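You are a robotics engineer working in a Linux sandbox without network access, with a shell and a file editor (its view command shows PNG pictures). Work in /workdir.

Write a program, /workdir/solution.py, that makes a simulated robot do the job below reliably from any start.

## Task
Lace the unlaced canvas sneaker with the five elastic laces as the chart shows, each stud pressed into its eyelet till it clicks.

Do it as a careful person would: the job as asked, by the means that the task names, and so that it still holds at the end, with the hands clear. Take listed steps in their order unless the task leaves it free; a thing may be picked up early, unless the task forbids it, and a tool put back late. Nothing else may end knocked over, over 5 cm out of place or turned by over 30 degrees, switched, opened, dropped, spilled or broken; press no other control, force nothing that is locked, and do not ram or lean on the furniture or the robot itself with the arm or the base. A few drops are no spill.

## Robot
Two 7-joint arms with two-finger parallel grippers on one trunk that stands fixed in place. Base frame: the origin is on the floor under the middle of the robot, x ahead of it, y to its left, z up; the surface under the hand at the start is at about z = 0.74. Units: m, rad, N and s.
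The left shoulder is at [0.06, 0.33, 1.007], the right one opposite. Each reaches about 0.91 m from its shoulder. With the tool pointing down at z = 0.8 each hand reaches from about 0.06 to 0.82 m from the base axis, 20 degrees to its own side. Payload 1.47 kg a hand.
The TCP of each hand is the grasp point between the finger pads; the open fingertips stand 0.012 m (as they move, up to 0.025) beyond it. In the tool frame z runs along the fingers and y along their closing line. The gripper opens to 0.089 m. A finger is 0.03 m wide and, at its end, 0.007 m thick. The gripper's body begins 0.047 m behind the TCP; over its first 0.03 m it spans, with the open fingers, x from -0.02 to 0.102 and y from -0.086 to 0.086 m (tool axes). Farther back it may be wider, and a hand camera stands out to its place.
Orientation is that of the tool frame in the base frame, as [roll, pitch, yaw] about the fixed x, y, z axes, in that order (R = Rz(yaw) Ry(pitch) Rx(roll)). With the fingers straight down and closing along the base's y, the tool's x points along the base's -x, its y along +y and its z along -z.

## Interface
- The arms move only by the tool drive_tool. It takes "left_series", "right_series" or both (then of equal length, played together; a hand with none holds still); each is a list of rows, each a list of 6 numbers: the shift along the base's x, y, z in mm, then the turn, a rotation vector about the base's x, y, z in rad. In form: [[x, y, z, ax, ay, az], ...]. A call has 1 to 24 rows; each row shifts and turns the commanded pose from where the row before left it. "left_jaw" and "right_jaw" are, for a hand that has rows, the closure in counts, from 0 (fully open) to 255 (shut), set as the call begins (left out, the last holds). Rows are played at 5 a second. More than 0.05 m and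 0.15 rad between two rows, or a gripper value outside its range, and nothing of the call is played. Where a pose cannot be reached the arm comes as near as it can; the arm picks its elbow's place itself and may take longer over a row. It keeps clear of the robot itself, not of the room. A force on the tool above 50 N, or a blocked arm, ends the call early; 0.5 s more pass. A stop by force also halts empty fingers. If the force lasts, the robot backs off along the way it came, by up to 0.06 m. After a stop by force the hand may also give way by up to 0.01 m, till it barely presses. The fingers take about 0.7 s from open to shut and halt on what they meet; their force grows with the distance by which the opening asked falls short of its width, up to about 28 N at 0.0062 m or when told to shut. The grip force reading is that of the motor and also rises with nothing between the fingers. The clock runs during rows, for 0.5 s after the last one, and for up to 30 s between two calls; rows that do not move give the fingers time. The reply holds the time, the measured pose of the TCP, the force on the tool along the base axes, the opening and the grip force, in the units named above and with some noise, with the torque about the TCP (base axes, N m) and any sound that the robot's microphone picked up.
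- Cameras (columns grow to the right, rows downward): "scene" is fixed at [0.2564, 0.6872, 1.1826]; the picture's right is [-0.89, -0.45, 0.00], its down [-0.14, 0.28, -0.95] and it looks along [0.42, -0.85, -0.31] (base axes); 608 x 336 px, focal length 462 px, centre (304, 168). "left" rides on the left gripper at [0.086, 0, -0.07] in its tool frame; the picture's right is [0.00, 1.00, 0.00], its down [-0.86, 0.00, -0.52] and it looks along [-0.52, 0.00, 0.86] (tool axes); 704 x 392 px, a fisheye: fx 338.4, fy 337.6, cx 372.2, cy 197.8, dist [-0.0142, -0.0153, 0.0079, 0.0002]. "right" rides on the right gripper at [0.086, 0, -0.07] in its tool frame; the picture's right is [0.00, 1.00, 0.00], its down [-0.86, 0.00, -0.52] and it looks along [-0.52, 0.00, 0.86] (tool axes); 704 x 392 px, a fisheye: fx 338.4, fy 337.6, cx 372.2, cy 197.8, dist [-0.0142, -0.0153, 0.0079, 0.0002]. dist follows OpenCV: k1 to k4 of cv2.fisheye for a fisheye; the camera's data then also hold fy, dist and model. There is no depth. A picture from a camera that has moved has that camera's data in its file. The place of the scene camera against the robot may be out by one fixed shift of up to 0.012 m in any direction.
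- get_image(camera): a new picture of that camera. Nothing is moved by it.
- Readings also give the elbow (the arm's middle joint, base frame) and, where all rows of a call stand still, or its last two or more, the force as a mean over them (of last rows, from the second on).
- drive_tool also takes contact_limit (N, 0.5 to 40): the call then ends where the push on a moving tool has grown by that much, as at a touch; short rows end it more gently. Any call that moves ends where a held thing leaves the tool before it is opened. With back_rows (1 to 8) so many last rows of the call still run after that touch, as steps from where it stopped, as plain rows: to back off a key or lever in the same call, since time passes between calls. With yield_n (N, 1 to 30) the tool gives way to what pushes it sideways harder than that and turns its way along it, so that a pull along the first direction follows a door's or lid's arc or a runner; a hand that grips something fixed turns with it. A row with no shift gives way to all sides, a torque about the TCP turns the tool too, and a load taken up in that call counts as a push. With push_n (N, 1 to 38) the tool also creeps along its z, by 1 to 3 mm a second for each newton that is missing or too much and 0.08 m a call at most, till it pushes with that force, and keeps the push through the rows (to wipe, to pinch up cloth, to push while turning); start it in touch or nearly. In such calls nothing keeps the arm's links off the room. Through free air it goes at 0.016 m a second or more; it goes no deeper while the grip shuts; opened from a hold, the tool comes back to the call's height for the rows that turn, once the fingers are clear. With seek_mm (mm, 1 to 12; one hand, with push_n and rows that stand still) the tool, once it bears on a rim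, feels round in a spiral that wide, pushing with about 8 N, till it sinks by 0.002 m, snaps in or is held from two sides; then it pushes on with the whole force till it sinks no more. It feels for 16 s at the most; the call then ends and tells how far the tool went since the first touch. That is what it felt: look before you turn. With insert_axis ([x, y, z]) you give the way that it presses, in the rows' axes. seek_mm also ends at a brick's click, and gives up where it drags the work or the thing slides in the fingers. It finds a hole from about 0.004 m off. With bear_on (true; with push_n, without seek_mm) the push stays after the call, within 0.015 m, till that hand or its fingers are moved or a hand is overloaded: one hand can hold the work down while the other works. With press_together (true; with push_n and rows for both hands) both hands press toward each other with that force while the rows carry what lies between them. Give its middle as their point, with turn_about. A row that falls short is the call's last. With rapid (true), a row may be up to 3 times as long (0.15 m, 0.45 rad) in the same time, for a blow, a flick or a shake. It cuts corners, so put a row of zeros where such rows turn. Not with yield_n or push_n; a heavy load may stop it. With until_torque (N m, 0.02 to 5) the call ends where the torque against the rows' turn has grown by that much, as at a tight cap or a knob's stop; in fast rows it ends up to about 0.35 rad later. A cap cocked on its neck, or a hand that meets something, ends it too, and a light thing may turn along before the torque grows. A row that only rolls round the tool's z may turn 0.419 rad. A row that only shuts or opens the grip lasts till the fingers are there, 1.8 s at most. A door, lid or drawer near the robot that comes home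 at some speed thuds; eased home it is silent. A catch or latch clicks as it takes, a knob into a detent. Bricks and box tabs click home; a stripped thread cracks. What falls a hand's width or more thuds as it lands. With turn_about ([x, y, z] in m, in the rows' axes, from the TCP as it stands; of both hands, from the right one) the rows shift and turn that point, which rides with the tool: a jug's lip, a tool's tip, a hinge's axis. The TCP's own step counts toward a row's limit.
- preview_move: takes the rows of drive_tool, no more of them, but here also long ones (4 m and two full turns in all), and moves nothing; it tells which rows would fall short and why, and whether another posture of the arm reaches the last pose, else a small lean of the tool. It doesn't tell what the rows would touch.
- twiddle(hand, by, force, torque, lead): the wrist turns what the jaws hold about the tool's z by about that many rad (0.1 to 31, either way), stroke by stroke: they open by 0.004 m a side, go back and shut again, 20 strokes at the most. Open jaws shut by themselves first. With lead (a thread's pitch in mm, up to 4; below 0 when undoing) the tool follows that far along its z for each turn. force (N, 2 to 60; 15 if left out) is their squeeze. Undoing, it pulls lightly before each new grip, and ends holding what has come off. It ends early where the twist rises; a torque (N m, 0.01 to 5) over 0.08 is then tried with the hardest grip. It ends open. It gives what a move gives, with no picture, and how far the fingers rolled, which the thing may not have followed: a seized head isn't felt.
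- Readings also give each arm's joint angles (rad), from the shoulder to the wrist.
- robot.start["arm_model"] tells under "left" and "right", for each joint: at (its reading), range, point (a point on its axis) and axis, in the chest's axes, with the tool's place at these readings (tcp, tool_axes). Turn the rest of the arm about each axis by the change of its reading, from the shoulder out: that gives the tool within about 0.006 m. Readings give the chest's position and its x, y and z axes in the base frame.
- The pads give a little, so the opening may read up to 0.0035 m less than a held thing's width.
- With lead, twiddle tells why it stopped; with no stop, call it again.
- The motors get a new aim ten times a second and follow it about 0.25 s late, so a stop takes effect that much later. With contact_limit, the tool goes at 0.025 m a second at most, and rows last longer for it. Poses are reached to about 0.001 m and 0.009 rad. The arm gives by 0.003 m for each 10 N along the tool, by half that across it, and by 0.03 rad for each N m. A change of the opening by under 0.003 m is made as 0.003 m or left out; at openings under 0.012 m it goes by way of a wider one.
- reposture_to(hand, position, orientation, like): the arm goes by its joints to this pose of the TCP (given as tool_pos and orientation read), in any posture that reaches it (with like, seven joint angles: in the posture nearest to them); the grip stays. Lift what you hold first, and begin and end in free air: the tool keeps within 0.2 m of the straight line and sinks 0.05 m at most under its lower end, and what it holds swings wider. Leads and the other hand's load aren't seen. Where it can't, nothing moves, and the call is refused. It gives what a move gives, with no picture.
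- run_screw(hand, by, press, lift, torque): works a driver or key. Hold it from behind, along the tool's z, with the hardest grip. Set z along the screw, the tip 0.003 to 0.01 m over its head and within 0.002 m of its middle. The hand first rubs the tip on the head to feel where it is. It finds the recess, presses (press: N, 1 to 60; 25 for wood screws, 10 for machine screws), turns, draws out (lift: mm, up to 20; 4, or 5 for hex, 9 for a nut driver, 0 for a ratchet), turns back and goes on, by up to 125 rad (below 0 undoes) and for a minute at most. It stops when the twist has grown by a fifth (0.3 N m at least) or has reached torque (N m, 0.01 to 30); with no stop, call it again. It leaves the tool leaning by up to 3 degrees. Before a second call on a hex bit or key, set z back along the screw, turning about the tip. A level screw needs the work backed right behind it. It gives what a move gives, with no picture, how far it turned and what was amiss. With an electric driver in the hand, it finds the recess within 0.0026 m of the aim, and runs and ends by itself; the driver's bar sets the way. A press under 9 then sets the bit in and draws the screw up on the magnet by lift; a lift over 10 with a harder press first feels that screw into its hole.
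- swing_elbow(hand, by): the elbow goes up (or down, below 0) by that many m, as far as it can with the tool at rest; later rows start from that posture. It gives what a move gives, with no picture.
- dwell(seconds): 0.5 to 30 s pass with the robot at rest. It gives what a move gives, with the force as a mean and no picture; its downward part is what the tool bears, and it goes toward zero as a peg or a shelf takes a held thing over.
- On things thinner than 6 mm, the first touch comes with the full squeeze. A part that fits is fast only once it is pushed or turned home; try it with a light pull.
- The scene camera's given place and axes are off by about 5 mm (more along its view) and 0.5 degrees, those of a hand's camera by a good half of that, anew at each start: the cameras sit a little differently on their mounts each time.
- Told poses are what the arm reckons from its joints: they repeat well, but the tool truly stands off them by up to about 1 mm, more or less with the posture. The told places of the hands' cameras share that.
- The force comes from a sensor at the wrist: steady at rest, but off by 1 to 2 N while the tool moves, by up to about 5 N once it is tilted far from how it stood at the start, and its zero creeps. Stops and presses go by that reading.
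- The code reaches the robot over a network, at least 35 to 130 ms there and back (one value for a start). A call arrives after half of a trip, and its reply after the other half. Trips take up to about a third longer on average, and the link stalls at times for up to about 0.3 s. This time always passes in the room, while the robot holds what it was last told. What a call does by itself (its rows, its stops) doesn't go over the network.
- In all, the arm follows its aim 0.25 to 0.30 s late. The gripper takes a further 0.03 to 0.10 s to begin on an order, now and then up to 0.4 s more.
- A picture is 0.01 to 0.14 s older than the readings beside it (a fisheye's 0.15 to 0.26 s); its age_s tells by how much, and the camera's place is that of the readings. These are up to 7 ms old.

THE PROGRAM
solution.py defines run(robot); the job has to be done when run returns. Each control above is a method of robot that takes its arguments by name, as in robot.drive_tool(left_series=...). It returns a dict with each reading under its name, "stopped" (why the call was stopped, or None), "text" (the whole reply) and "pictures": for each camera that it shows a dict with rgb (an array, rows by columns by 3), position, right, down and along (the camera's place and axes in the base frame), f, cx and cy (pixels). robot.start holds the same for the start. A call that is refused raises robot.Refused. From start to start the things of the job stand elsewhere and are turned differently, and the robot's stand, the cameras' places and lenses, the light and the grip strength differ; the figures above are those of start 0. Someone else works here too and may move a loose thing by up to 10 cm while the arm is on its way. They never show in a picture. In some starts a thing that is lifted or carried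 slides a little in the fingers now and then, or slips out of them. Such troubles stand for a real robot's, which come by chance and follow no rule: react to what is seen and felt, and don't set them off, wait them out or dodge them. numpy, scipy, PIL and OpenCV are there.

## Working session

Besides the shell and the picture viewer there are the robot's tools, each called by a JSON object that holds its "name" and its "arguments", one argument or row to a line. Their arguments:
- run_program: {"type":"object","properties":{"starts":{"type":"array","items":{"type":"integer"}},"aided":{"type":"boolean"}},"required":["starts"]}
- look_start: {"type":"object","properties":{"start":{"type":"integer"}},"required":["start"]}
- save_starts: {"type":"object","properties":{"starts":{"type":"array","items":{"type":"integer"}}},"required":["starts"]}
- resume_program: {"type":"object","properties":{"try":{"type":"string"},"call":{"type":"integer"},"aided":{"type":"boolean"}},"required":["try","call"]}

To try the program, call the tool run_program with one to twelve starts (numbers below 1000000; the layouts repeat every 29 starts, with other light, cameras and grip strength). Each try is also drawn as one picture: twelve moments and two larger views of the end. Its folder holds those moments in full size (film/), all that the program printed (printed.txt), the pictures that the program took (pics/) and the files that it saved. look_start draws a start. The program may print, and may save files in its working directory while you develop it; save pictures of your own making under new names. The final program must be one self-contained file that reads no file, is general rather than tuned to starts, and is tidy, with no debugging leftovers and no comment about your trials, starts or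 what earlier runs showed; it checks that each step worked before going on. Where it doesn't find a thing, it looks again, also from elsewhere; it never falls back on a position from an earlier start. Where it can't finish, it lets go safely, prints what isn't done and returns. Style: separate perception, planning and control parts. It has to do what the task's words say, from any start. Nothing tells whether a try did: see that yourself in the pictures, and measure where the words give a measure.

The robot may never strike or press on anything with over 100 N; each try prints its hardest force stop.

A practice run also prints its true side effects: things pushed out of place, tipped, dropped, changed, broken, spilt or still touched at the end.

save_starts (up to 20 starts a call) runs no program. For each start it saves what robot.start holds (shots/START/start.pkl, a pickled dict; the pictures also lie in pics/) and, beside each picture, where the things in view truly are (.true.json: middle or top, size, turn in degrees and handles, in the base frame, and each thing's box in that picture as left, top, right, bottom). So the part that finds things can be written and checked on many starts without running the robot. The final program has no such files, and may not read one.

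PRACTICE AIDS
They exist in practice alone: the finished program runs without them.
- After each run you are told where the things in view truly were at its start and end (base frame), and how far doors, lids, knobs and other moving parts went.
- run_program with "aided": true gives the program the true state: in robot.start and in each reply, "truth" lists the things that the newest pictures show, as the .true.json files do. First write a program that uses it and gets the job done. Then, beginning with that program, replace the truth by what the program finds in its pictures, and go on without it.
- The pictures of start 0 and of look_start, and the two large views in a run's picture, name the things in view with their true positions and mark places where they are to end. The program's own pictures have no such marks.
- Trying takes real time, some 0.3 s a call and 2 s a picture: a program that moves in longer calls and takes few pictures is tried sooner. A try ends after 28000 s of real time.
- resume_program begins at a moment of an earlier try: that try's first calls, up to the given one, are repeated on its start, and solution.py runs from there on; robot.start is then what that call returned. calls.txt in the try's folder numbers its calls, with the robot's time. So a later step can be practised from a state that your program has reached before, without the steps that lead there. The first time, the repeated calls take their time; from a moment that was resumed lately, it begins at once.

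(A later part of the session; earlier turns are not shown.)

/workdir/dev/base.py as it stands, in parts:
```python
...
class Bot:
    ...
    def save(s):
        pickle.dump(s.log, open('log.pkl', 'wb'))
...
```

View /workdir/dev/final_zoom.png

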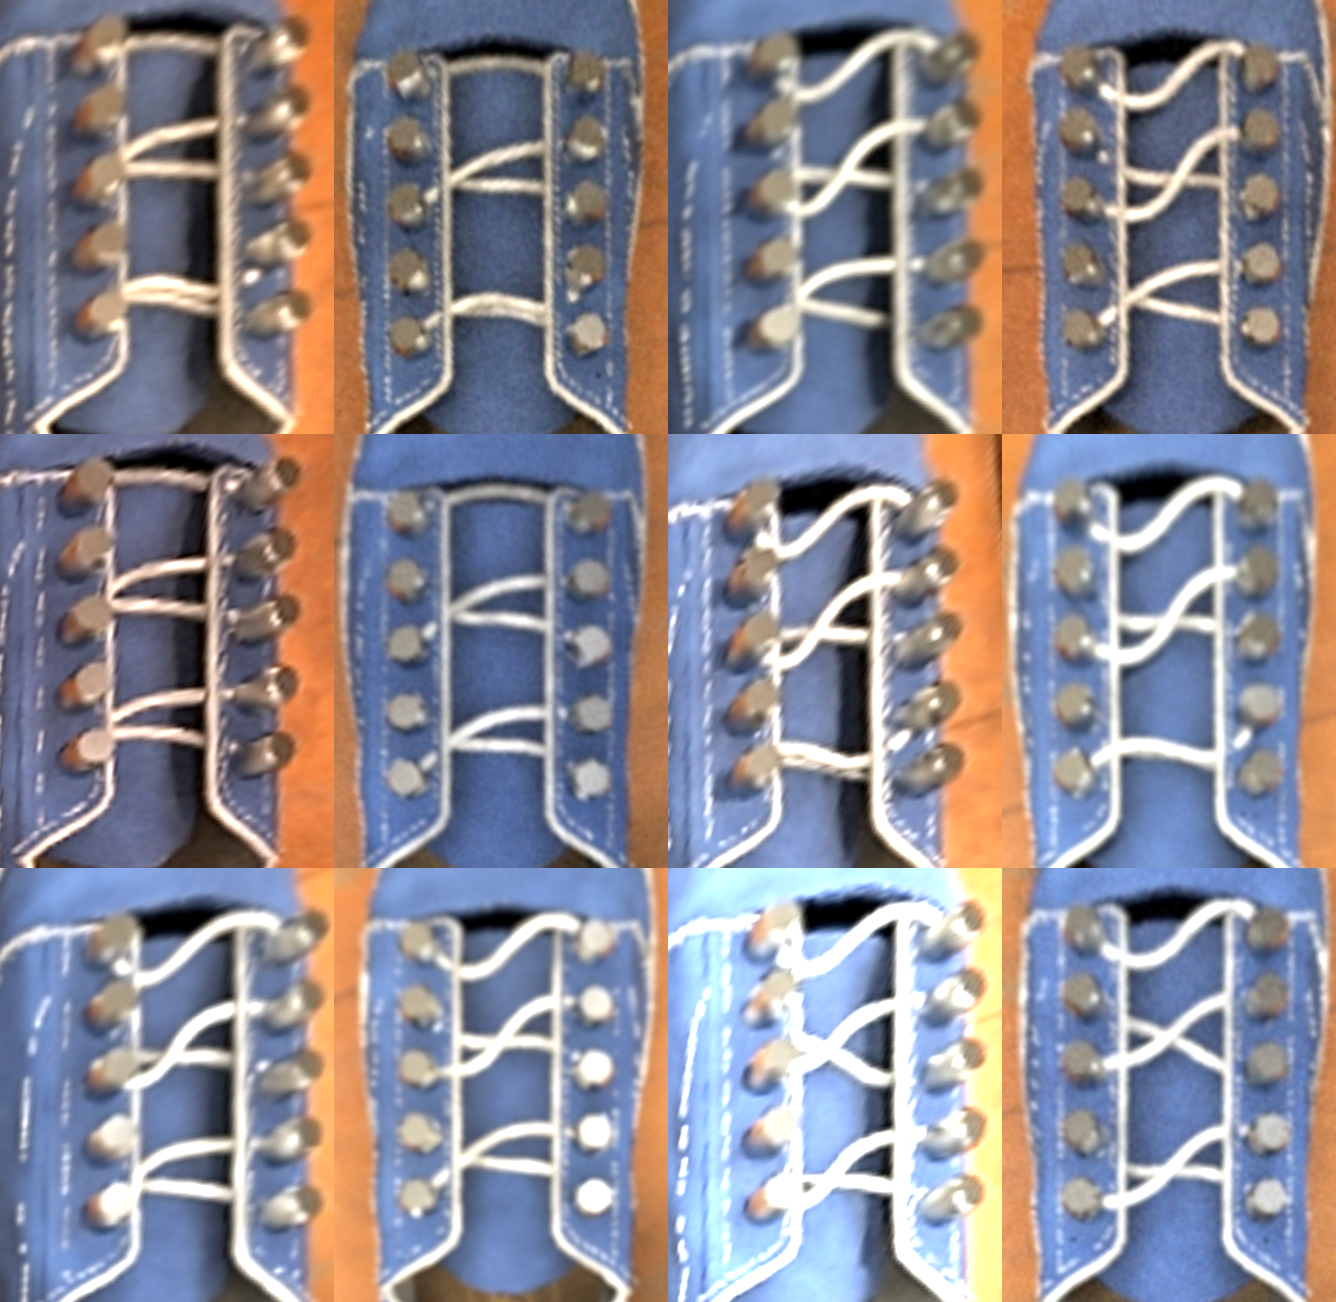

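{"name": "run_program", "arguments": {
  "starts": [158,159,160,161,162,5003,20417,77781,131313,404040,650001,987654]
}}

```text
start 158: the program ran to its end; ended at 497 s after 336 calls; force stops 0; side effects: none; picture: runs/030_start158/film.png
truly, at the start (base frame, m): elastic lace middle [0.629, 0.14, 0.758]; lace stud middle [0.633, 0.167, 0.757], turned -121.0 degrees; lace stud middle [0.607, 0.122, 0.757], turned -121.0 degrees; elastic lace middle [0.658, 0.122, 0.758]; lace stud middle [0.663, 0.15, 0.757], turned -121.0 degrees; lace stud middle [0.636, 0.105, 0.757], turned -121.0 degrees; elastic lace middle [0.687, 0.105, 0.758]; lace stud middle [0.692, 0.132, 0.757], turned -121.0 degrees; lace stud middle [0.665, 0.088, 0.757], turned -121.0 degrees; elastic lace middle [0.716, 0.088, 0.758]; lace stud middle [0.721, 0.115, 0.757], turned -121.0 degrees; lace stud middle [0.695, 0.07, 0.757], turned -121.0 degrees; elastic lace middle [0.746, 0.07, 0.758]; lace stud middle [0.75, 0.098, 0.757], turned -121.0 degrees; lace stud middle [0.724, 0.053, 0.757], turned -121.0 degrees; unlaced canvas sneaker middle [0.66, -0.069, 0.781], turned -96.0 degrees
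truly, at the end (base frame, m): elastic lace middle [0.72, -0.078, 0.798]; lace stud middle [0.721, -0.051, 0.799], turned -90.0 degrees; lace stud middle [0.715, -0.102, 0.8], turned -123.0 degrees; elastic lace middle [0.691, -0.075, 0.799]; lace stud middle [0.702, -0.049, 0.803], turned -111.0 degrees; lace stud middle [0.677, -0.098, 0.806], turned -112.0 degrees; elastic lace middle [0.696, -0.073, 0.8]; lace stud middle [0.683, -0.047, 0.806], turned -111.0 degrees; lace stud middle [0.696, -0.1, 0.803], turned -102.0 degrees; elastic lace middle [0.652, -0.07, 0.805]; lace stud middle [0.663, -0.045, 0.809], turned -81.0 degrees; lace stud middle [0.639, -0.094, 0.812], turned -93.0 degrees; elastic lace middle [0.657, -0.068, 0.806]; lace stud middle [0.644, -0.043, 0.812], turned -82.0 degrees; lace stud middle [0.658, -0.096, 0.809], turned -83.0 degrees; unlaced canvas sneaker middle [0.659, -0.069, 0.781], turned -96.0 degrees
All five laces are in, and each stud has clicked.

start 159: the program ran to its end; ended at 443 s after 321 calls; force stops 0; side effects: none; picture: runs/030_start159/film.png
truly, at the start (base frame, m): elastic lace middle [0.597, 0.121, 0.758]; lace stud middle [0.587, 0.147, 0.757], turned -89.0 degrees; lace stud middle [0.588, 0.095, 0.757], turned -89.0 degrees; elastic lace middle [0.631, 0.122, 0.758]; lace stud middle [0.621, 0.147, 0.757], turned -89.0 degrees; lace stud middle [0.622, 0.095, 0.757], turned -89.0 degrees; elastic lace middle [0.665, 0.122, 0.758]; lace stud middle [0.655, 0.148, 0.757], turned -89.0 degrees; lace stud middle [0.656, 0.096, 0.757], turned -89.0 degrees; elastic lace middle [0.699, 0.123, 0.758]; lace stud middle [0.689, 0.149, 0.757], turned -89.0 degrees; lace stud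 middle [0.69, 0.097, 0.757], turned -89.0 degrees; elastic lace middle [0.733, 0.123, 0.758]; lace stud middle [0.723, 0.149, 0.757], turned -89.0 degrees; lace stud middle [0.724, 0.097, 0.757], turned -89.0 degrees; unlaced canvas sneaker middle [0.67, -0.046, 0.781], turned -91.0 degrees
truly, at the end (base frame, m): elastic lace middle [0.731, -0.049, 0.798]; lace stud middle [0.73, -0.023, 0.8], turned -55.0 degrees; lace stud middle [0.729, -0.074, 0.799], turned -75.0 degrees; elastic lace middle [0.701, -0.049, 0.799]; lace stud middle [0.71, -0.023, 0.803], turned -45.0 degrees; lace stud middle [0.69, -0.073, 0.806], turned -56.0 degrees; elastic lace middle [0.703, -0.049, 0.801]; lace stud middle [0.691, -0.023, 0.806], turned -54.0 degrees; lace stud middle [0.71, -0.074, 0.803], turned -65.0 degrees; elastic lace middle [0.662, -0.048, 0.805]; lace stud middle [0.672, -0.022, 0.809], turned -45.0 degrees; lace stud middle [0.652, -0.073, 0.812], turned -55.0 degrees; elastic lace middle [0.662, -0.048, 0.808]; lace stud middle [0.652, -0.022, 0.812], turned -44.0 degrees; lace stud middle [0.671, -0.073, 0.809], turned -55.0 degrees; lace holder middle [0.662, 0.122, 0.748], turned -89.0 degrees
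All five laces are in, and each stud has clicked.

start 160: the program ran to its end; ended at 442 s after 310 calls; force stops 0; side effects: none; picture: runs/030_start160/film.png
truly, at the start (base frame, m): elastic lace middle [0.6, 0.076, 0.758]; lace stud middle [0.592, 0.102, 0.757], turned -94.0 degrees; lace stud middle [0.588, 0.051, 0.757], turned -94.0 degrees; elastic lace middle [0.634, 0.073, 0.758]; lace stud middle [0.626, 0.1, 0.757], turned -94.0 degrees; lace stud middle [0.622, 0.048, 0.757], turned -94.0 degrees; elastic lace middle [0.668, 0.071, 0.758]; lace stud middle [0.66, 0.098, 0.757], turned -94.0 degrees; lace stud middle [0.656, 0.046, 0.757], turned -94.0 degrees; elastic lace middle [0.702, 0.069, 0.758]; lace stud middle [0.694, 0.095, 0.757], turned -94.0 degrees; lace stud middle [0.69, 0.043, 0.757], turned -94.0 degrees; elastic lace middle [0.736, 0.066, 0.758]; lace stud middle [0.728, 0.093, 0.757], turned -94.0 degrees; lace stud middle [0.724, 0.041, 0.757], turned -94.0 degrees; unlaced canvas sneaker middle [0.632, -0.117, 0.781], turned -117.0 degrees
truly, at the end (base frame, m): elastic lace middle [0.685, -0.146, 0.798]; lace stud middle [0.696, -0.122, 0.799], turned -54.0 degrees; lace stud middle [0.673, -0.167, 0.8], turned -64.0 degrees; elastic lace middle [0.658, -0.133, 0.799]; lace stud middle [0.678, -0.113, 0.803], turned -76.0 degrees; lace stud middle [0.638, -0.15, 0.806], turned -76.0 degrees; elastic lace middle [0.664, -0.133, 0.8]; lace stud middle [0.661, -0.104, 0.806], turned -75.0 degrees; lace stud middle [0.655, -0.159, 0.804], turned -76.0 degrees; elastic lace middle [0.624, -0.115, 0.805]; lace stud middle [0.644, -0.096, 0.809], turned -75.0 degrees; lace stud middle [0.604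, -0.133, 0.812], turned -76.0 degrees; elastic lace middle [0.624, -0.114, 0.807]; lace stud middle [0.626, -0.087, 0.812], turned -113.0 degrees; lace stud middle [0.621, -0.142, 0.809], turned -107.0 degrees; unlaced canvas sneaker middle [0.631, -0.116, 0.781], turned -117.0 degrees
All five laces are in, and each stud has clicked.

start 161: the program ran to its end; ended at 413 s after 292 calls; force stops 0; side effects: none; picture: runs/030_start161/film.png
truly, at the start (base frame, m): elastic lace middle [0.548, 0.03, 0.758]; lace stud middle [0.541, 0.057, 0.757], turned -95.0 degrees; lace stud middle [0.536, 0.005, 0.757], turned -95.0 degrees; elastic lace middle [0.582, 0.027, 0.758]; lace stud middle [0.575, 0.054, 0.757], turned -95.0 degrees; lace stud middle [0.57, 0.002, 0.757], turned -95.0 degrees; elastic lace middle [0.616, 0.024, 0.758]; lace stud middle [0.609, 0.05, 0.757], turned -95.0 degrees; lace stud middle [0.604, -0.001, 0.757], turned -95.0 degrees; elastic lace middle [0.65, 0.02, 0.758]; lace stud middle [0.643, 0.047, 0.757], turned -95.0 degrees; lace stud middle [0.638, -0.005, 0.757], turned -95.0 degrees; elastic lace middle [0.684, 0.017, 0.758]; lace stud middle [0.676, 0.044, 0.757], turned -95.0 degrees; lace stud middle [0.672, -0.008, 0.757], turned -95.0 degrees; lace holder middle [0.613, 0.024, 0.748], turned -95.0 degrees
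truly, at the end (base frame, m): elastic lace middle [0.718, -0.133, 0.798]; lace stud middle [0.718, -0.106, 0.8], turned -55.0 degrees; lace stud middle [0.716, -0.157, 0.8], turned -83.0 degrees; elastic lace middle [0.689, -0.132, 0.799]; lace stud middle [0.698, -0.106, 0.803], turned -55.0 degrees; lace stud middle [0.677, -0.156, 0.806], turned -64.0 degrees; elastic lace middle [0.691, -0.131, 0.801]; lace stud middle [0.679, -0.105, 0.806], turned -54.0 degrees; lace stud middle [0.696, -0.156, 0.803], turned -55.0 degrees; elastic lace middle [0.65, -0.13, 0.805]; lace stud middle [0.66, -0.104, 0.809], turned -54.0 degrees; lace stud middle [0.638, -0.154, 0.813], turned -55.0 degrees; elastic lace middle [0.655, -0.128, 0.806]; lace stud middle [0.641, -0.103, 0.813], turned -55.0 degrees; lace stud middle [0.658, -0.155, 0.809], turned -54.0 degrees; unlaced canvas sneaker middle [0.657, -0.128, 0.781], turned -92.0 degrees
All five laces are in, and each stud has clicked.

start 162: the program ran to its end; ended at 443 s after 318 calls; force stops 0; side effects: none; picture: runs/030_start162/film.png
truly, at the start (base frame, m): elastic lace middle [0.653, 0.067, 0.758]; lace stud middle [0.643, 0.093, 0.757], turned -89.0 degrees; lace stud middle [0.643, 0.041, 0.757], turned -89.0 degrees; elastic lace middle [0.687, 0.068, 0.758]; lace stud middle [0.677, 0.094, 0.757], turned -89.0 degrees; lace stud middle [0.677, 0.042, 0.757], turned -89.0 degrees; elastic lace middle [0.721, 0.068, 0.758]; lace stud middle [0.711, 0.094, 0.757], turned -89.0 degrees; lace stud middle [0.711, 0.042, 0.757], turned -89.0 degrees; elastic lace middle [0.755, 0.069, 0.758]; lace stud middle [0.745, 0.095, 0.757], turned -89.0 degrees; lace stud middle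 [0.745, 0.043, 0.757], turned -89.0 degrees; elastic lace middle [0.789, 0.069, 0.758]; lace stud middle [0.779, 0.095, 0.757], turned -89.0 degrees; lace stud middle [0.779, 0.043, 0.757], turned -89.0 degrees; unlaced canvas sneaker middle [0.674, -0.13, 0.781], turned -112.0 degrees
truly, at the end (base frame, m): elastic lace middle [0.73, -0.154, 0.798]; lace stud middle [0.738, -0.129, 0.8], turned -67.0 degrees; lace stud middle [0.719, -0.177, 0.799], turned -78.0 degrees; elastic lace middle [0.703, -0.143, 0.799]; lace stud middle [0.72, -0.122, 0.803], turned -50.0 degrees; lace stud middle [0.684, -0.163, 0.806], turned -77.0 degrees; elastic lace middle [0.705, -0.144, 0.801]; lace stud middle [0.702, -0.115, 0.806], turned -66.0 degrees; lace stud middle [0.701, -0.17, 0.803], turned -76.0 degrees; elastic lace middle [0.666, -0.129, 0.805]; lace stud middle [0.685, -0.108, 0.809], turned -78.0 degrees; lace stud middle [0.648, -0.148, 0.812], turned -82.0 degrees; elastic lace middle [0.672, -0.129, 0.806]; lace stud middle [0.667, -0.101, 0.812], turned -76.0 degrees; lace stud middle [0.666, -0.155, 0.809], turned -107.0 degrees; unlaced canvas sneaker middle [0.674, -0.129, 0.781], turned -112.0 degrees
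All five laces are in, and each stud has clicked.

start 5003: the program ran to its end; ended at 433 s after 306 calls; force stops 0; side effects: none; picture: runs/030_start5003/film.png
truly, at the start (base frame, m): elastic lace middle [0.6, 0.076, 0.758]; lace stud middle [0.592, 0.102, 0.757], turned -94.0 degrees; lace stud middle [0.588, 0.051, 0.757], turned -94.0 degrees; elastic lace middle [0.634, 0.073, 0.758]; lace stud middle [0.626, 0.1, 0.757], turned -94.0 degrees; lace stud middle [0.622, 0.048, 0.757], turned -94.0 degrees; elastic lace middle [0.668, 0.071, 0.758]; lace stud middle [0.66, 0.098, 0.757], turned -94.0 degrees; lace stud middle [0.656, 0.046, 0.757], turned -94.0 degrees; elastic lace middle [0.702, 0.069, 0.758]; lace stud middle [0.694, 0.095, 0.757], turned -94.0 degrees; lace stud middle [0.69, 0.043, 0.757], turned -94.0 degrees; elastic lace middle [0.736, 0.066, 0.758]; lace stud middle [0.724, 0.041, 0.757], turned -94.0 degrees; lace holder middle [0.664, 0.071, 0.748], turned -94.0 degrees; unlaced canvas sneaker middle [0.632, -0.117, 0.781], turned -117.0 degrees
truly, at the end (base frame, m): elastic lace middle [0.686, -0.146, 0.798]; lace stud middle [0.696, -0.122, 0.8], turned -77.0 degrees; lace stud middle [0.673, -0.167, 0.799], turned -86.0 degrees; elastic lace middle [0.659, -0.133, 0.799]; lace stud middle [0.678, -0.113, 0.803], turned -76.0 degrees; lace stud middle [0.638, -0.15, 0.806], turned -76.0 degrees; elastic lace middle [0.664, -0.132, 0.8]; lace stud middle [0.661, -0.104, 0.806], turned -76.0 degrees; lace stud middle [0.655, -0.159, 0.803], turned -76.0 degrees; elastic lace middle [0.624, -0.115, 0.805]; lace stud middle [0.644, -0.096, 0.809], turned -77.0 degrees; lace stud middle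 [0.604, -0.133, 0.813], turned -78.0 degrees; elastic lace middle [0.629, -0.115, 0.806]; lace stud middle [0.626, -0.087, 0.812], turned -105.0 degrees; lace stud middle [0.621, -0.141, 0.809], turned -106.0 degrees; unlaced canvas sneaker middle [0.631, -0.116, 0.781], turned -117.0 degrees
All five laces are in, and each stud has clicked.

start 20417: the program ran to its end; ended at 418 s after 291 calls; force stops 0; side effects: none; picture: runs/030_start20417/film.png
truly, at the start (base frame, m): elastic lace middle [0.66, 0.103, 0.758]; lace stud middle [0.654, 0.13, 0.757], turned -98.0 degrees; lace stud middle [0.647, 0.079, 0.757], turned -98.0 degrees; elastic lace middle [0.694, 0.098, 0.758]; lace stud middle [0.688, 0.125, 0.757], turned -98.0 degrees; lace stud middle [0.68, 0.074, 0.757], turned -98.0 degrees; elastic lace middle [0.727, 0.093, 0.758]; lace stud middle [0.721, 0.12, 0.757], turned -98.0 degrees; lace stud middle [0.714, 0.069, 0.757], turned -98.0 degrees; elastic lace middle [0.761, 0.088, 0.758]; lace stud middle [0.755, 0.115, 0.757], turned -98.0 degrees; lace stud middle [0.747, 0.064, 0.757], turned -98.0 degrees; elastic lace middle [0.795, 0.083, 0.758]; lace stud middle [0.789, 0.111, 0.757], turned -98.0 degrees; lace stud middle [0.781, 0.059, 0.757], turned -98.0 degrees; lace holder middle [0.724, 0.094, 0.748], turned -98.0 degrees
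truly, at the end (base frame, m): elastic lace middle [0.728, -0.067, 0.794]; lace stud middle [0.718, -0.042, 0.8], turned -48.0 degrees; lace stud middle [0.724, -0.093, 0.8], turned -88.0 degrees; elastic lace middle [0.693, -0.071, 0.799]; lace stud middle [0.699, -0.044, 0.803], turned -47.0 degrees; lace stud middle [0.686, -0.097, 0.806], turned -68.0 degrees; elastic lace middle [0.698, -0.069, 0.8]; lace stud middle [0.68, -0.047, 0.806], turned -47.0 degrees; lace stud middle [0.705, -0.095, 0.803], turned -67.0 degrees; elastic lace middle [0.655, -0.076, 0.805]; lace stud middle [0.661, -0.049, 0.81], turned -76.0 degrees; lace stud middle [0.648, -0.102, 0.812], turned -67.0 degrees; elastic lace middle [0.66, -0.073, 0.806]; lace stud middle [0.642, -0.051, 0.812], turned -56.0 degrees; lace stud middle [0.667, -0.099, 0.809], turned -57.0 degrees; unlaced canvas sneaker middle [0.662, -0.073, 0.781], turned -83.0 degrees
All five laces are in, and each stud has clicked.

start 77781: the program ran to its end; ended at 412 s after 294 calls; force stops 0; side effects: none; picture: runs/030_start77781/film.png
truly, at the start (base frame, m): elastic lace middle [0.664, 0.085, 0.758]; lace stud middle [0.643, 0.103, 0.757], turned -60.0 degrees; lace stud middle [0.669, 0.058, 0.757], turned -60.0 degrees; elastic lace middle [0.694, 0.102, 0.758]; lace stud middle [0.672, 0.12, 0.757], turned -60.0 degrees; lace stud middle [0.698, 0.075, 0.757], turned -60.0 degrees; elastic lace middle [0.723, 0.119, 0.758]; lace stud middle [0.702, 0.137, 0.757], turned -60.0 degrees; lace stud middle [0.728, 0.092, 0.757], turned -60.0 degrees; elastic lace middle [0.753, 0.136, 0.758]; lace stud middle [0.731, 0.154, 0.757], turned -60.0 degrees; lace stud middle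 [0.757, 0.108, 0.757], turned -60.0 degrees; elastic lace middle [0.782, 0.153, 0.758]; lace stud middle [0.761, 0.17, 0.757], turned -60.0 degrees; lace stud middle [0.787, 0.125, 0.757], turned -60.0 degrees; lace holder middle [0.72, 0.117, 0.748], turned -60.0 degrees
truly, at the end (base frame, m): elastic lace middle [0.763, -0.156, 0.798]; lace stud middle [0.764, -0.129, 0.8], turned -61.0 degrees; lace stud middle [0.759, -0.18, 0.8], turned -81.0 degrees; elastic lace middle [0.733, -0.153, 0.799]; lace stud middle [0.745, -0.128, 0.803], turned -60.0 degrees; lace stud middle [0.721, -0.177, 0.806], turned -71.0 degrees; elastic lace middle [0.738, -0.151, 0.8]; lace stud middle [0.726, -0.126, 0.807], turned -61.0 degrees; lace stud middle [0.74, -0.178, 0.803], turned -71.0 degrees; elastic lace middle [0.695, -0.149, 0.805]; lace stud middle [0.706, -0.124, 0.809], turned -61.0 degrees; lace stud middle [0.682, -0.173, 0.812], turned -71.0 degrees; elastic lace middle [0.697, -0.15, 0.807]; lace stud middle [0.687, -0.122, 0.812], turned -61.0 degrees; lace stud middle [0.701, -0.175, 0.809], turned -71.0 degrees; unlaced canvas sneaker middle [0.702, -0.148, 0.781], turned -95.0 degrees
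All five laces are in, and each stud has clicked.

start 131313: the program ran to its end; ended at 459 s after 314 calls; force stops 0; side effects: none; picture: runs/030_start131313/film.png
truly, at the start (base frame, m): elastic lace middle [0.66, 0.103, 0.758]; lace stud middle [0.654, 0.13, 0.757], turned -98.0 degrees; lace stud middle [0.647, 0.079, 0.757], turned -98.0 degrees; lace stud middle [0.688, 0.125, 0.757], turned -98.0 degrees; lace stud middle [0.68, 0.074, 0.757], turned -98.0 degrees; lace stud middle [0.721, 0.12, 0.757], turned -98.0 degrees; lace stud middle [0.714, 0.069, 0.757], turned -98.0 degrees; lace stud middle [0.755, 0.115, 0.757], turned -98.0 degrees; lace stud middle [0.747, 0.064, 0.757], turned -98.0 degrees; lace stud middle [0.781, 0.059, 0.757], turned -98.0 degrees; unlaced canvas sneaker middle [0.662, -0.073, 0.781], turned -83.0 degrees; lace holder middle [0.724, 0.094, 0.748], turned -98.0 degrees; laced canvas sneaker middle [0.74, -0.311, 0.781], turned -94.0 degrees
truly, at the end (base frame, m): elastic lace middle [0.723, -0.068, 0.798]; lace stud middle [0.718, -0.042, 0.8], turned -37.0 degrees; lace stud middle [0.724, -0.093, 0.799], turned -79.0 degrees; elastic lace middle [0.693, -0.071, 0.799]; lace stud middle [0.699, -0.044, 0.803], turned -48.0 degrees; lace stud middle [0.685, -0.097, 0.806], turned -67.0 degrees; elastic lace middle [0.697, -0.069, 0.8]; lace stud middle [0.679, -0.047, 0.806], turned -49.0 degrees; lace stud middle [0.705, -0.095, 0.803], turned -67.0 degrees; elastic lace middle [0.654, -0.076, 0.805]; lace stud middle [0.66, -0.049, 0.809], turned -46.0 degrees; lace stud middle [0.647, -0.102, 0.812], turned -63.0 degrees; elastic lace middle [0.655, -0.075, 0.807]; lace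 stud middle [0.641, -0.051, 0.812], turned -52.0 degrees; lace stud middle [0.666, -0.1, 0.809], turned -53.0 degrees; unlaced canvas sneaker middle [0.661, -0.073, 0.781], turned -83.0 degrees
All five laces are in, and each stud has clicked.

start 404040: the program ran to its end; ended at 451 s after 305 calls; force stops 0; side effects: none; picture: runs/030_start404040/film.png
truly, at the start (base frame, m): elastic lace middle [0.567, 0.103, 0.758]; lace stud middle [0.561, 0.13, 0.757], turned -97.0 degrees; lace stud middle [0.555, 0.078, 0.757], turned -97.0 degrees; elastic lace middle [0.601, 0.098, 0.758]; lace stud middle [0.595, 0.125, 0.757], turned -97.0 degrees; lace stud middle [0.588, 0.074, 0.757], turned -97.0 degrees; elastic lace middle [0.635, 0.094, 0.758]; lace stud middle [0.628, 0.121, 0.757], turned -97.0 degrees; lace stud middle [0.622, 0.069, 0.757], turned -97.0 degrees; elastic lace middle [0.669, 0.09, 0.758]; lace stud middle [0.662, 0.117, 0.757], turned -97.0 degrees; lace stud middle [0.656, 0.065, 0.757], turned -97.0 degrees; elastic lace middle [0.702, 0.086, 0.758]; lace stud middle [0.696, 0.113, 0.757], turned -97.0 degrees; lace stud middle [0.689, 0.061, 0.757], turned -97.0 degrees; lace holder middle [0.632, 0.094, 0.748], turned -97.0 degrees
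truly, at the end (base frame, m): elastic lace middle [0.713, -0.081, 0.794]; lace stud middle [0.699, -0.058, 0.8], turned -64.0 degrees; lace stud middle [0.714, -0.107, 0.8], turned -106.0 degrees; elastic lace middle [0.68, -0.091, 0.799]; lace stud middle [0.681, -0.064, 0.803], turned -84.0 degrees; lace stud middle [0.677, -0.118, 0.806], turned -86.0 degrees; elastic lace middle [0.684, -0.088, 0.8]; lace stud middle [0.662, -0.07, 0.806], turned -83.0 degrees; lace stud middle [0.695, -0.113, 0.803], turned -85.0 degrees; elastic lace middle [0.643, -0.103, 0.805]; lace stud middle [0.644, -0.075, 0.809], turned -36.0 degrees; lace stud middle [0.64, -0.13, 0.812], turned -70.0 degrees; elastic lace middle [0.647, -0.099, 0.806]; lace stud middle [0.625, -0.081, 0.812], turned -37.0 degrees; lace stud middle [0.659, -0.124, 0.809], turned -68.0 degrees; unlaced canvas sneaker middle [0.649, -0.099, 0.781], turned -73.0 degrees
All five laces are in, and each stud has clicked.

start 650001: the program ran to its end; ended at 551 s after 379 calls; force stops 0; side effects: none; picture: runs/030_start650001/film.png
truly, at the start (base frame, m): elastic lace middle [0.614, 0.106, 0.758]; lace stud middle [0.6, 0.13, 0.757], turned -80.0 degrees; lace stud middle [0.609, 0.079, 0.757], turned -80.0 degrees; elastic lace middle [0.648, 0.112, 0.758]; lace stud middle [0.633, 0.136, 0.757], turned -80.0 degrees; lace stud middle [0.642, 0.085, 0.757], turned -80.0 degrees; elastic lace middle [0.681, 0.118, 0.758]; lace stud middle [0.667, 0.142, 0.757], turned -80.0 degrees; lace stud middle [0.676, 0.091, 0.757], turned -80.0 degrees; elastic lace middle [0.714, 0.124, 0.758]; lace stud middle [0.7, 0.148, 0.757], turned -80.0 degrees; lace stud middle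 [0.709, 0.097, 0.757], turned -80.0 degrees; elastic lace middle [0.748, 0.13, 0.758]; lace stud middle [0.734, 0.154, 0.757], turned -80.0 degrees; lace stud middle [0.743, 0.103, 0.757], turned -80.0 degrees; lace holder middle [0.678, 0.118, 0.748], turned -80.0 degrees
truly, at the end (base frame, m): elastic lace middle [0.706, -0.082, 0.798]; lace stud middle [0.709, -0.056, 0.8], turned -45.0 degrees; lace stud middle [0.7, -0.106, 0.8], turned -73.0 degrees; elastic lace middle [0.677, -0.077, 0.799]; lace stud middle [0.69, -0.053, 0.803], turned -42.0 degrees; lace stud middle [0.662, -0.1, 0.806], turned -51.0 degrees; elastic lace middle [0.678, -0.077, 0.801]; lace stud middle [0.671, -0.05, 0.806], turned -65.0 degrees; lace stud middle [0.681, -0.103, 0.803], turned -68.0 degrees; lace stud middle [0.652, -0.046, 0.809], turned -67.0 degrees; lace stud middle [0.624, -0.094, 0.812], turned -127.0 degrees; elastic lace middle [0.638, -0.07, 0.808]; lace stud middle [0.632, -0.043, 0.812], turned -63.0 degrees; lace stud middle [0.643, -0.097, 0.809], turned -79.0 degrees; unlaced canvas sneaker middle [0.646, -0.07, 0.781], turned -99.0 degrees; lace holder middle [0.682, 0.122, 0.748], turned -76.0 degrees
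All five laces are in, and each stud has clicked.

start 987654: the program ran to its end; ended at 420 s after 301 calls; force stops 0; side effects: none; picture: runs/030_start987654/film.png
truly, at the start (base frame, m): elastic lace middle [0.66, 0.103, 0.758]; lace stud middle [0.654, 0.13, 0.757], turned -98.0 degrees; lace stud middle [0.647, 0.079, 0.757], turned -98.0 degrees; elastic lace middle [0.694, 0.098, 0.758]; lace stud middle [0.688, 0.125, 0.757], turned -98.0 degrees; lace stud middle [0.68, 0.074, 0.757], turned -98.0 degrees; elastic lace middle [0.727, 0.093, 0.758]; lace stud middle [0.721, 0.12, 0.757], turned -98.0 degrees; lace stud middle [0.714, 0.069, 0.757], turned -98.0 degrees; lace stud middle [0.755, 0.115, 0.757], turned -98.0 degrees; lace stud middle [0.747, 0.064, 0.757], turned -98.0 degrees; elastic lace middle [0.795, 0.083, 0.758]; lace stud middle [0.789, 0.11, 0.757], turned -98.0 degrees; lace stud middle [0.781, 0.059, 0.757], turned -98.0 degrees; unlaced canvas sneaker middle [0.662, -0.073, 0.781], turned -83.0 degrees; laced canvas sneaker middle [0.74, -0.312, 0.781], turned -94.0 degrees
truly, at the end (base frame, m): elastic lace middle [0.723, -0.068, 0.798]; lace stud middle [0.719, -0.042, 0.8], turned -47.0 degrees; lace stud middle [0.725, -0.093, 0.8], turned -88.0 degrees; elastic lace middle [0.693, -0.071, 0.799]; lace stud middle [0.699, -0.044, 0.803], turned -47.0 degrees; lace stud middle [0.686, -0.097, 0.806], turned -68.0 degrees; elastic lace middle [0.693, -0.071, 0.802]; lace stud middle [0.68, -0.047, 0.806], turned -46.0 degrees; lace stud middle [0.705, -0.095, 0.803], turned -67.0 degrees; elastic lace middle [0.655, -0.076, 0.805]; lace stud middle [0.661, -0.049, 0.809], turned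 -78.0 degrees; lace stud middle [0.648, -0.102, 0.812], turned -67.0 degrees; elastic lace middle [0.655, -0.076, 0.808]; lace stud middle [0.642, -0.051, 0.812], turned -53.0 degrees; lace stud middle [0.667, -0.1, 0.81], turned -55.0 degrees; unlaced canvas sneaker middle [0.662, -0.073, 0.781], turned -83.0 degrees
All five laces are in, and each stud has clicked.
```

```bash
cd /workdir && cmp solution.py runs/030_start650001/solution.py && echo same && cat runs/030_start650001/printed.txt && head -c 1500 runs/030_start650001/calls.txt && echo ... && wc runs/030_start650001/calls.txt && ls runs/030_start650001/pics/*.png | xargs -n1 basename | tr '\n' ' '
```

```text
same
All five laces are in, and each stud has clicked.
1 2.2 s drive_tool
2 7.0 s reposture_to
3 12.0 s reposture_to
4 13.1 s drive_tool
5 14.3 s drive_tool
6 14.4 s get_image
7 14.6 s get_image
8 17.2 s drive_tool
9 18.1 s reposture_to
10 19.0 s reposture_to
11 20.0 s drive_tool
12 20.1 s get_image
13 20.3 s get_image
14 26.4 s drive_tool
15 26.5 s get_image
16 30.9 s drive_tool
17 31.0 s get_image
18 31.2 s get_image
19 33.2 s drive_tool
20 33.5 s get_image
21 33.6 s get_image
22 34.9 s drive_tool
23 36.1 s drive_tool
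24 37.4 s drive_tool
25 39.0 s drive_tool
26 40.3 s drive_tool
27 41.9 s drive_tool
28 44.2 s drive_tool
29 47.8 s drive_tool
30 49.2 s reposture_to
31 50.0 s reposture_to
32 51.1 s drive_tool
33 51.2 s get_image
34 51.4 s get_image
35 58.0 s drive_tool
36 58.1 s get_image
37 62.5 s drive_tool
38 62.7 s get_image
39 62.8 s get_image
40 64.9 s drive_tool
41 65.0 s get_image
42 65.1 s get_image
43 66.8 s drive_tool
44 68.4 s drive_tool
45 70.5 s drive_tool
46 73.7 s drive_tool
47 73.9 s get_image
48 74.0 s get_image
49 76.8 s drive_tool
50 77.0 s get_image
51 77.1 s get_image
52 78.6 s drive_tool
53 80.1 s drive_tool
54 81.5 s drive_tool
55 83.2 s drive_tool
56 84.6 s drive_tool
57 86.1 s drive_tool
58 87.5 s drive_tool
59 89.3 s drive_tool
60 90.8 s drive_tool
61 92.2 s drive_tool
62 93.7 s drive_tool
63 95.2 s drive_tool
64 96.7 s drive_tool
65 98.1 s drive_tool
66 99.8 s drive_tool
67 101.4 s drive_tool
68 103.5 s drive_tool
69 103.6 s get_image
70 105.2 s drive_tool
71 106.9 s drive_tool
72 108.5 s drive_tool
73...
 379 1516 8491 runs/030_start650001/calls.txt
000_left.png 000_right.png 000_scene.png 008_left.png 009_right.png 015_left.png 016_right.png 019_left.png 021_left.png 022_right.png 025_left.png 026_right.png 041_left.png 042_right.png 045_left.png 047_left.png 048_right.png 051_left.png 052_right.png 058_left.png 059_right.png 062_left.png 063_right.png 085_left.png 096_right.png 112_left.png 113_right.png 116_left.png 118_left.png 119_right.png 121_left.png 122_right.png 130_left.png 131_right.png 133_left.png 134_right.png 152_left.png 166_right.png 183_left.png 184_right.png 186_left.png 189_left.png 190_right.png 192_left.png 193_right.png 198_left.png 199_right.png 202_left.png 203_right.png 221_left.png 231_right.png 246_left.png 247_right.png 250_left.png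 252_left.png 253_right.png 255_left.png 256_right.png 266_left.png 267_right.png 269_left.png 271_left.png 272_right.png 274_left.png 275_right.png 285_left.png 286_right.png 288_left.png 291_left.png 292_right.png 294_left.png 295_right.png 300_left.png 301_right.png 303_left.png 304_right.png 329_left.png 338_right.png 353_left.png 354_right.png 357_left.png 359_left.png 360_right.png 362_left.png 363_right.png 371_left.png 372_right.png 374_left.png 375_right.png 393_left.png 404_right.png 421_left.png 422_right.png 
```

View /workdir/runs/030_start650001/film.png

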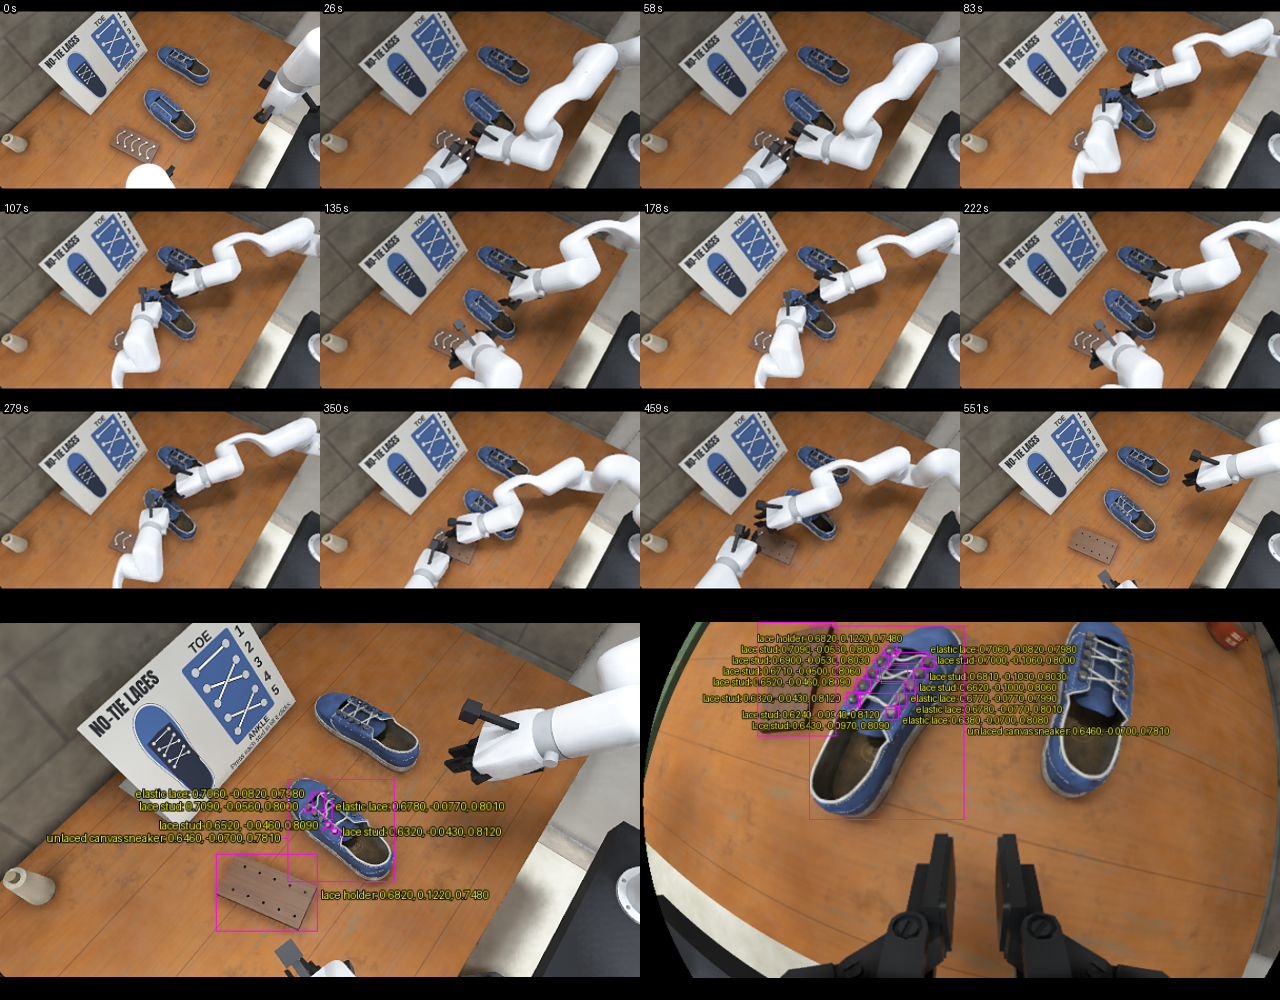

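```bash
cd /workdir && cp solution.py dev/solution_v36.py && cat build.sh && cat dev/rec.py | head -60 && python - <<'E'
from PIL import Image, ImageDraw
d="runs/030_start650001/pics/"
names=[("021_left","022_right","025_left","026_right"),("047_left","048_right","051_left","052_right"),("252_left","253_right","255_left","256_right"),("271_left","272_right","274_left","275_right"),("291_left","292_right","294_left","295_right")]
W,H=340,250
out=Image.new("RGB",(W*4,H*5))
for r,row in enumerate(names):
    for c,n in enumerate(row):
        im=Image.open(d+n+".png").convert("RGB").crop((372-85,225-75,372+85,225+50)).resize((W,H),Image.LANCZOS)
        ImageDraw.Draw(im).text((4,4),n,fill=(255,255,0))
        out.paste(im,(c*W,r*H))
out.save("dev/z.png")
E
./build.sh
```

```text
#!/bin/bash
cd /workdir; cat src/[a-e]_*.py dev/rec.py > solution.py; for a in "$@"; do echo "$a" >> solution.py; done; python3 -c "import solution"


import pickle as _pk, traceback as _tb
_TAG = ['']; _LOG = []; _OUT = []; _LAST = [None]
def _f(a):
    if isinstance(a, Place): return '(%.4f %.4f %.1f)' % (a.x, a.y, a.heading/DEG)
    if isinstance(a, np.ndarray): return '['+' '.join('%.2f' % x for x in a.ravel())+']'
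    if isinstance(a, (list, tuple)): return '['+' '.join(_f(x) for x in a)+']'
    if isinstance(a, (float, np.floating)): return '%.4f' % a if abs(a) < 0.03 else '%.2f' % a
    return str(a)
def note(tag, *a):
    if tag: _TAG[0] = tag
    if a: _OUT.append('%6.1f ' % _LAST[0]['time_s']+' '.join(_f(x) for x in a))
class _Rec:
    def __init__(s, robot):
        s._r = robot; s.start = robot.start; s.Refused = robot.Refused; _LAST[0] = robot.start; s.n = 0
    def __getattr__(s, name):
        def f(**k):
            r = getattr(s._r, name)(**k); s.n += 1
            if name == 'get_image':
                p = dict(r['pictures'][k['camera']]); p.update(tag=_TAG[0], cam=k['camera'], truth=r.get('truth'), call=s.n,
                    read={a: b for a, b in _LAST[0].items() if a not in ('pictures', 'arm_model')})
                _LOG.append(p); note(None, '   pic', len(_LOG)-1, _TAG[0], k['camera'], 'call', s.n)
            elif 'left_tool_pos' in r:
                _LAST[0] = r
                x = [l for l in r['text'].split('\n') if not l.startswith(('left', 'right', 'chest', 'time', 'stops so far'))]
                if x: note(None, '   call', s.n, x)
            return r
        return f
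_run = run
def run(robot):
    try:
        _run(_Rec(robot))
    except Exception:
        _OUT.append(_tb.format_exc()); print(_tb.format_exc()[-250:])
    finally:
        _pk.dump(_LOG, open('log.pkl', 'wb')); open('notes.txt', 'w').write('\n'.join(_OUT)+'\n')
```

View /workdir/dev/z.png

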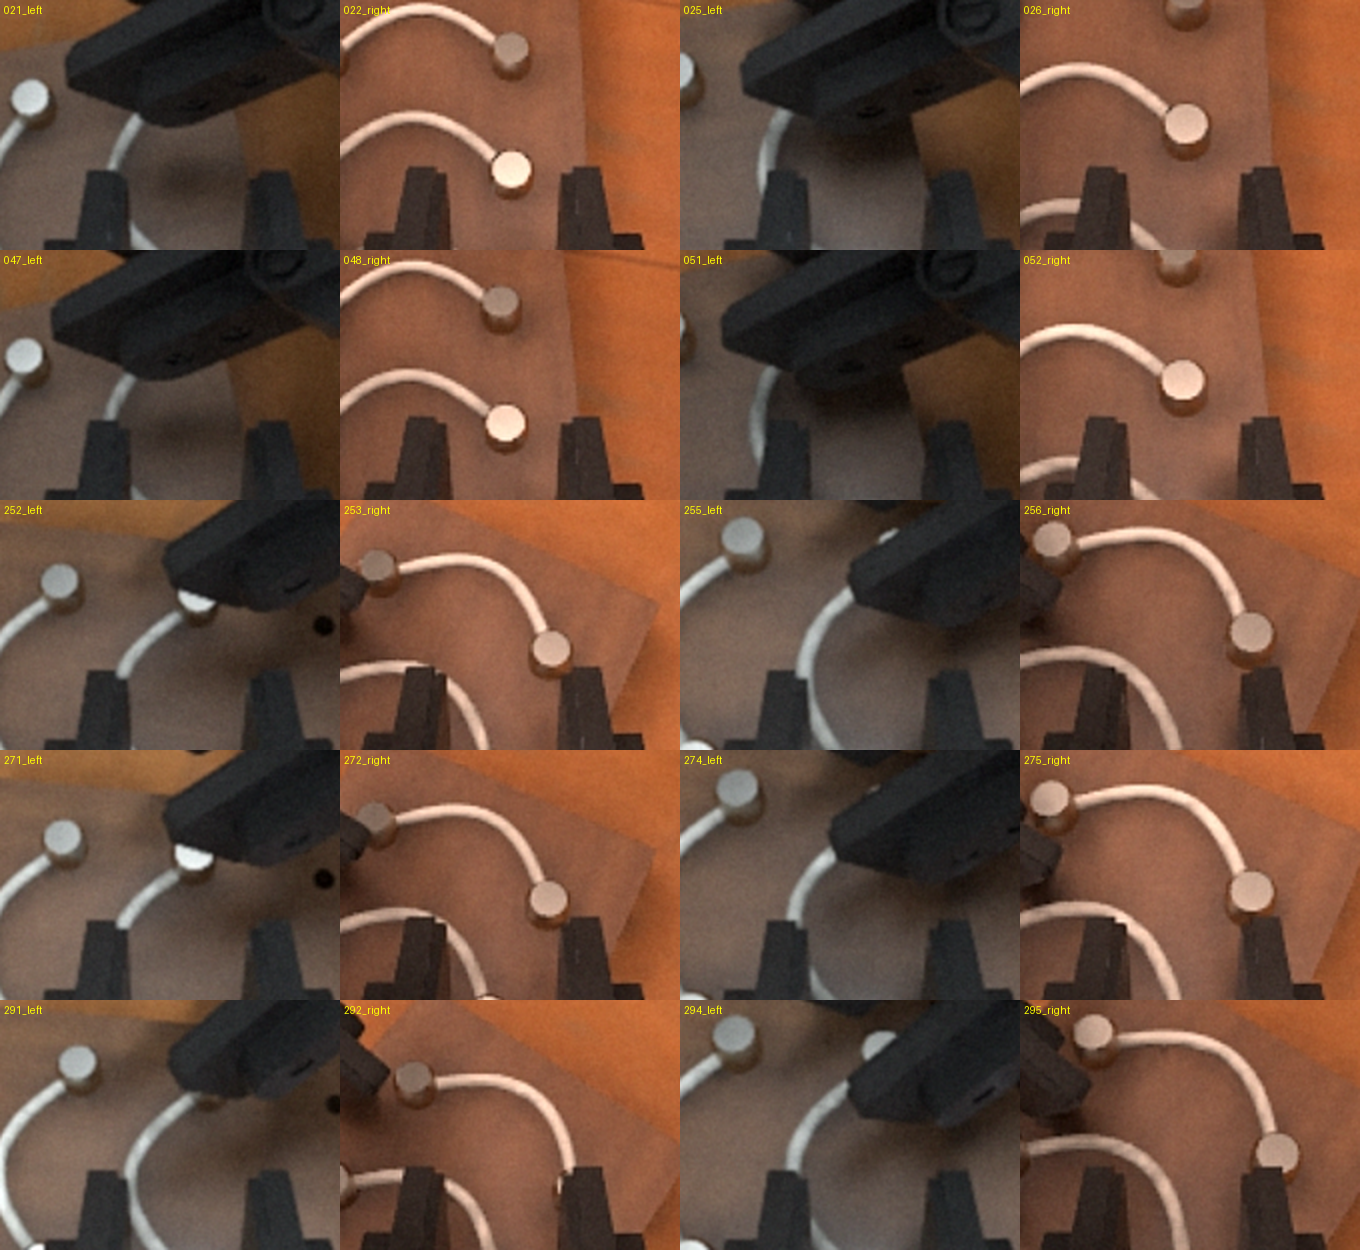

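{"name": "run_program", "arguments": {
  "starts": [650001]
}}

```text
start 650001: the program ran to its end; ended at 621 s after 432 calls; force stops 1, the hardest at 50 N; side effects: none; picture: runs/031_start650001/film.png
truly, at the start (base frame, m): elastic lace middle [0.614, 0.106, 0.758]; lace stud middle [0.6, 0.13, 0.757], turned -80.0 degrees; lace stud middle [0.609, 0.079, 0.757], turned -80.0 degrees; elastic lace middle [0.648, 0.112, 0.758]; lace stud middle [0.633, 0.136, 0.757], turned -80.0 degrees; lace stud middle [0.642, 0.085, 0.757], turned -80.0 degrees; elastic lace middle [0.681, 0.118, 0.758]; lace stud middle [0.667, 0.142, 0.757], turned -80.0 degrees; lace stud middle [0.676, 0.091, 0.757], turned -80.0 degrees; elastic lace middle [0.714, 0.124, 0.758]; lace stud middle [0.7, 0.148, 0.757], turned -80.0 degrees; lace stud middle [0.709, 0.097, 0.757], turned -80.0 degrees; elastic lace middle [0.748, 0.13, 0.758]; lace stud middle [0.734, 0.154, 0.757], turned -80.0 degrees; lace stud middle [0.743, 0.103, 0.757], turned -80.0 degrees; lace holder middle [0.678, 0.118, 0.748], turned -80.0 degrees
truly, at the end (base frame, m): elastic lace middle [0.705, -0.081, 0.798]; lace stud middle [0.709, -0.056, 0.8], turned -33.0 degrees; lace stud middle [0.7, -0.106, 0.8], turned -74.0 degrees; elastic lace middle [0.676, -0.077, 0.799]; lace stud middle [0.689, -0.053, 0.803], turned -63.0 degrees; lace stud middle [0.662, -0.1, 0.806], turned -70.0 degrees; elastic lace middle [0.682, -0.076, 0.8]; lace stud middle [0.67, -0.049, 0.806], turned -62.0 degrees; lace stud middle [0.681, -0.103, 0.803], turned -62.0 degrees; lace stud middle [0.651, -0.046, 0.809], turned -72.0 degrees; lace stud middle [0.624, -0.094, 0.812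], turned -100.0 degrees; elastic lace middle [0.638, -0.07, 0.807]; lace stud middle [0.632, -0.043, 0.812], turned -69.0 degrees; lace stud middle [0.643, -0.097, 0.809], turned -97.0 degrees; unlaced canvas sneaker middle [0.645, -0.07, 0.781], turned -99.0 degrees; lace holder middle [0.686, 0.128, 0.748], turned -70.0 degrees
All five laces are in, and each stud has clicked.
```

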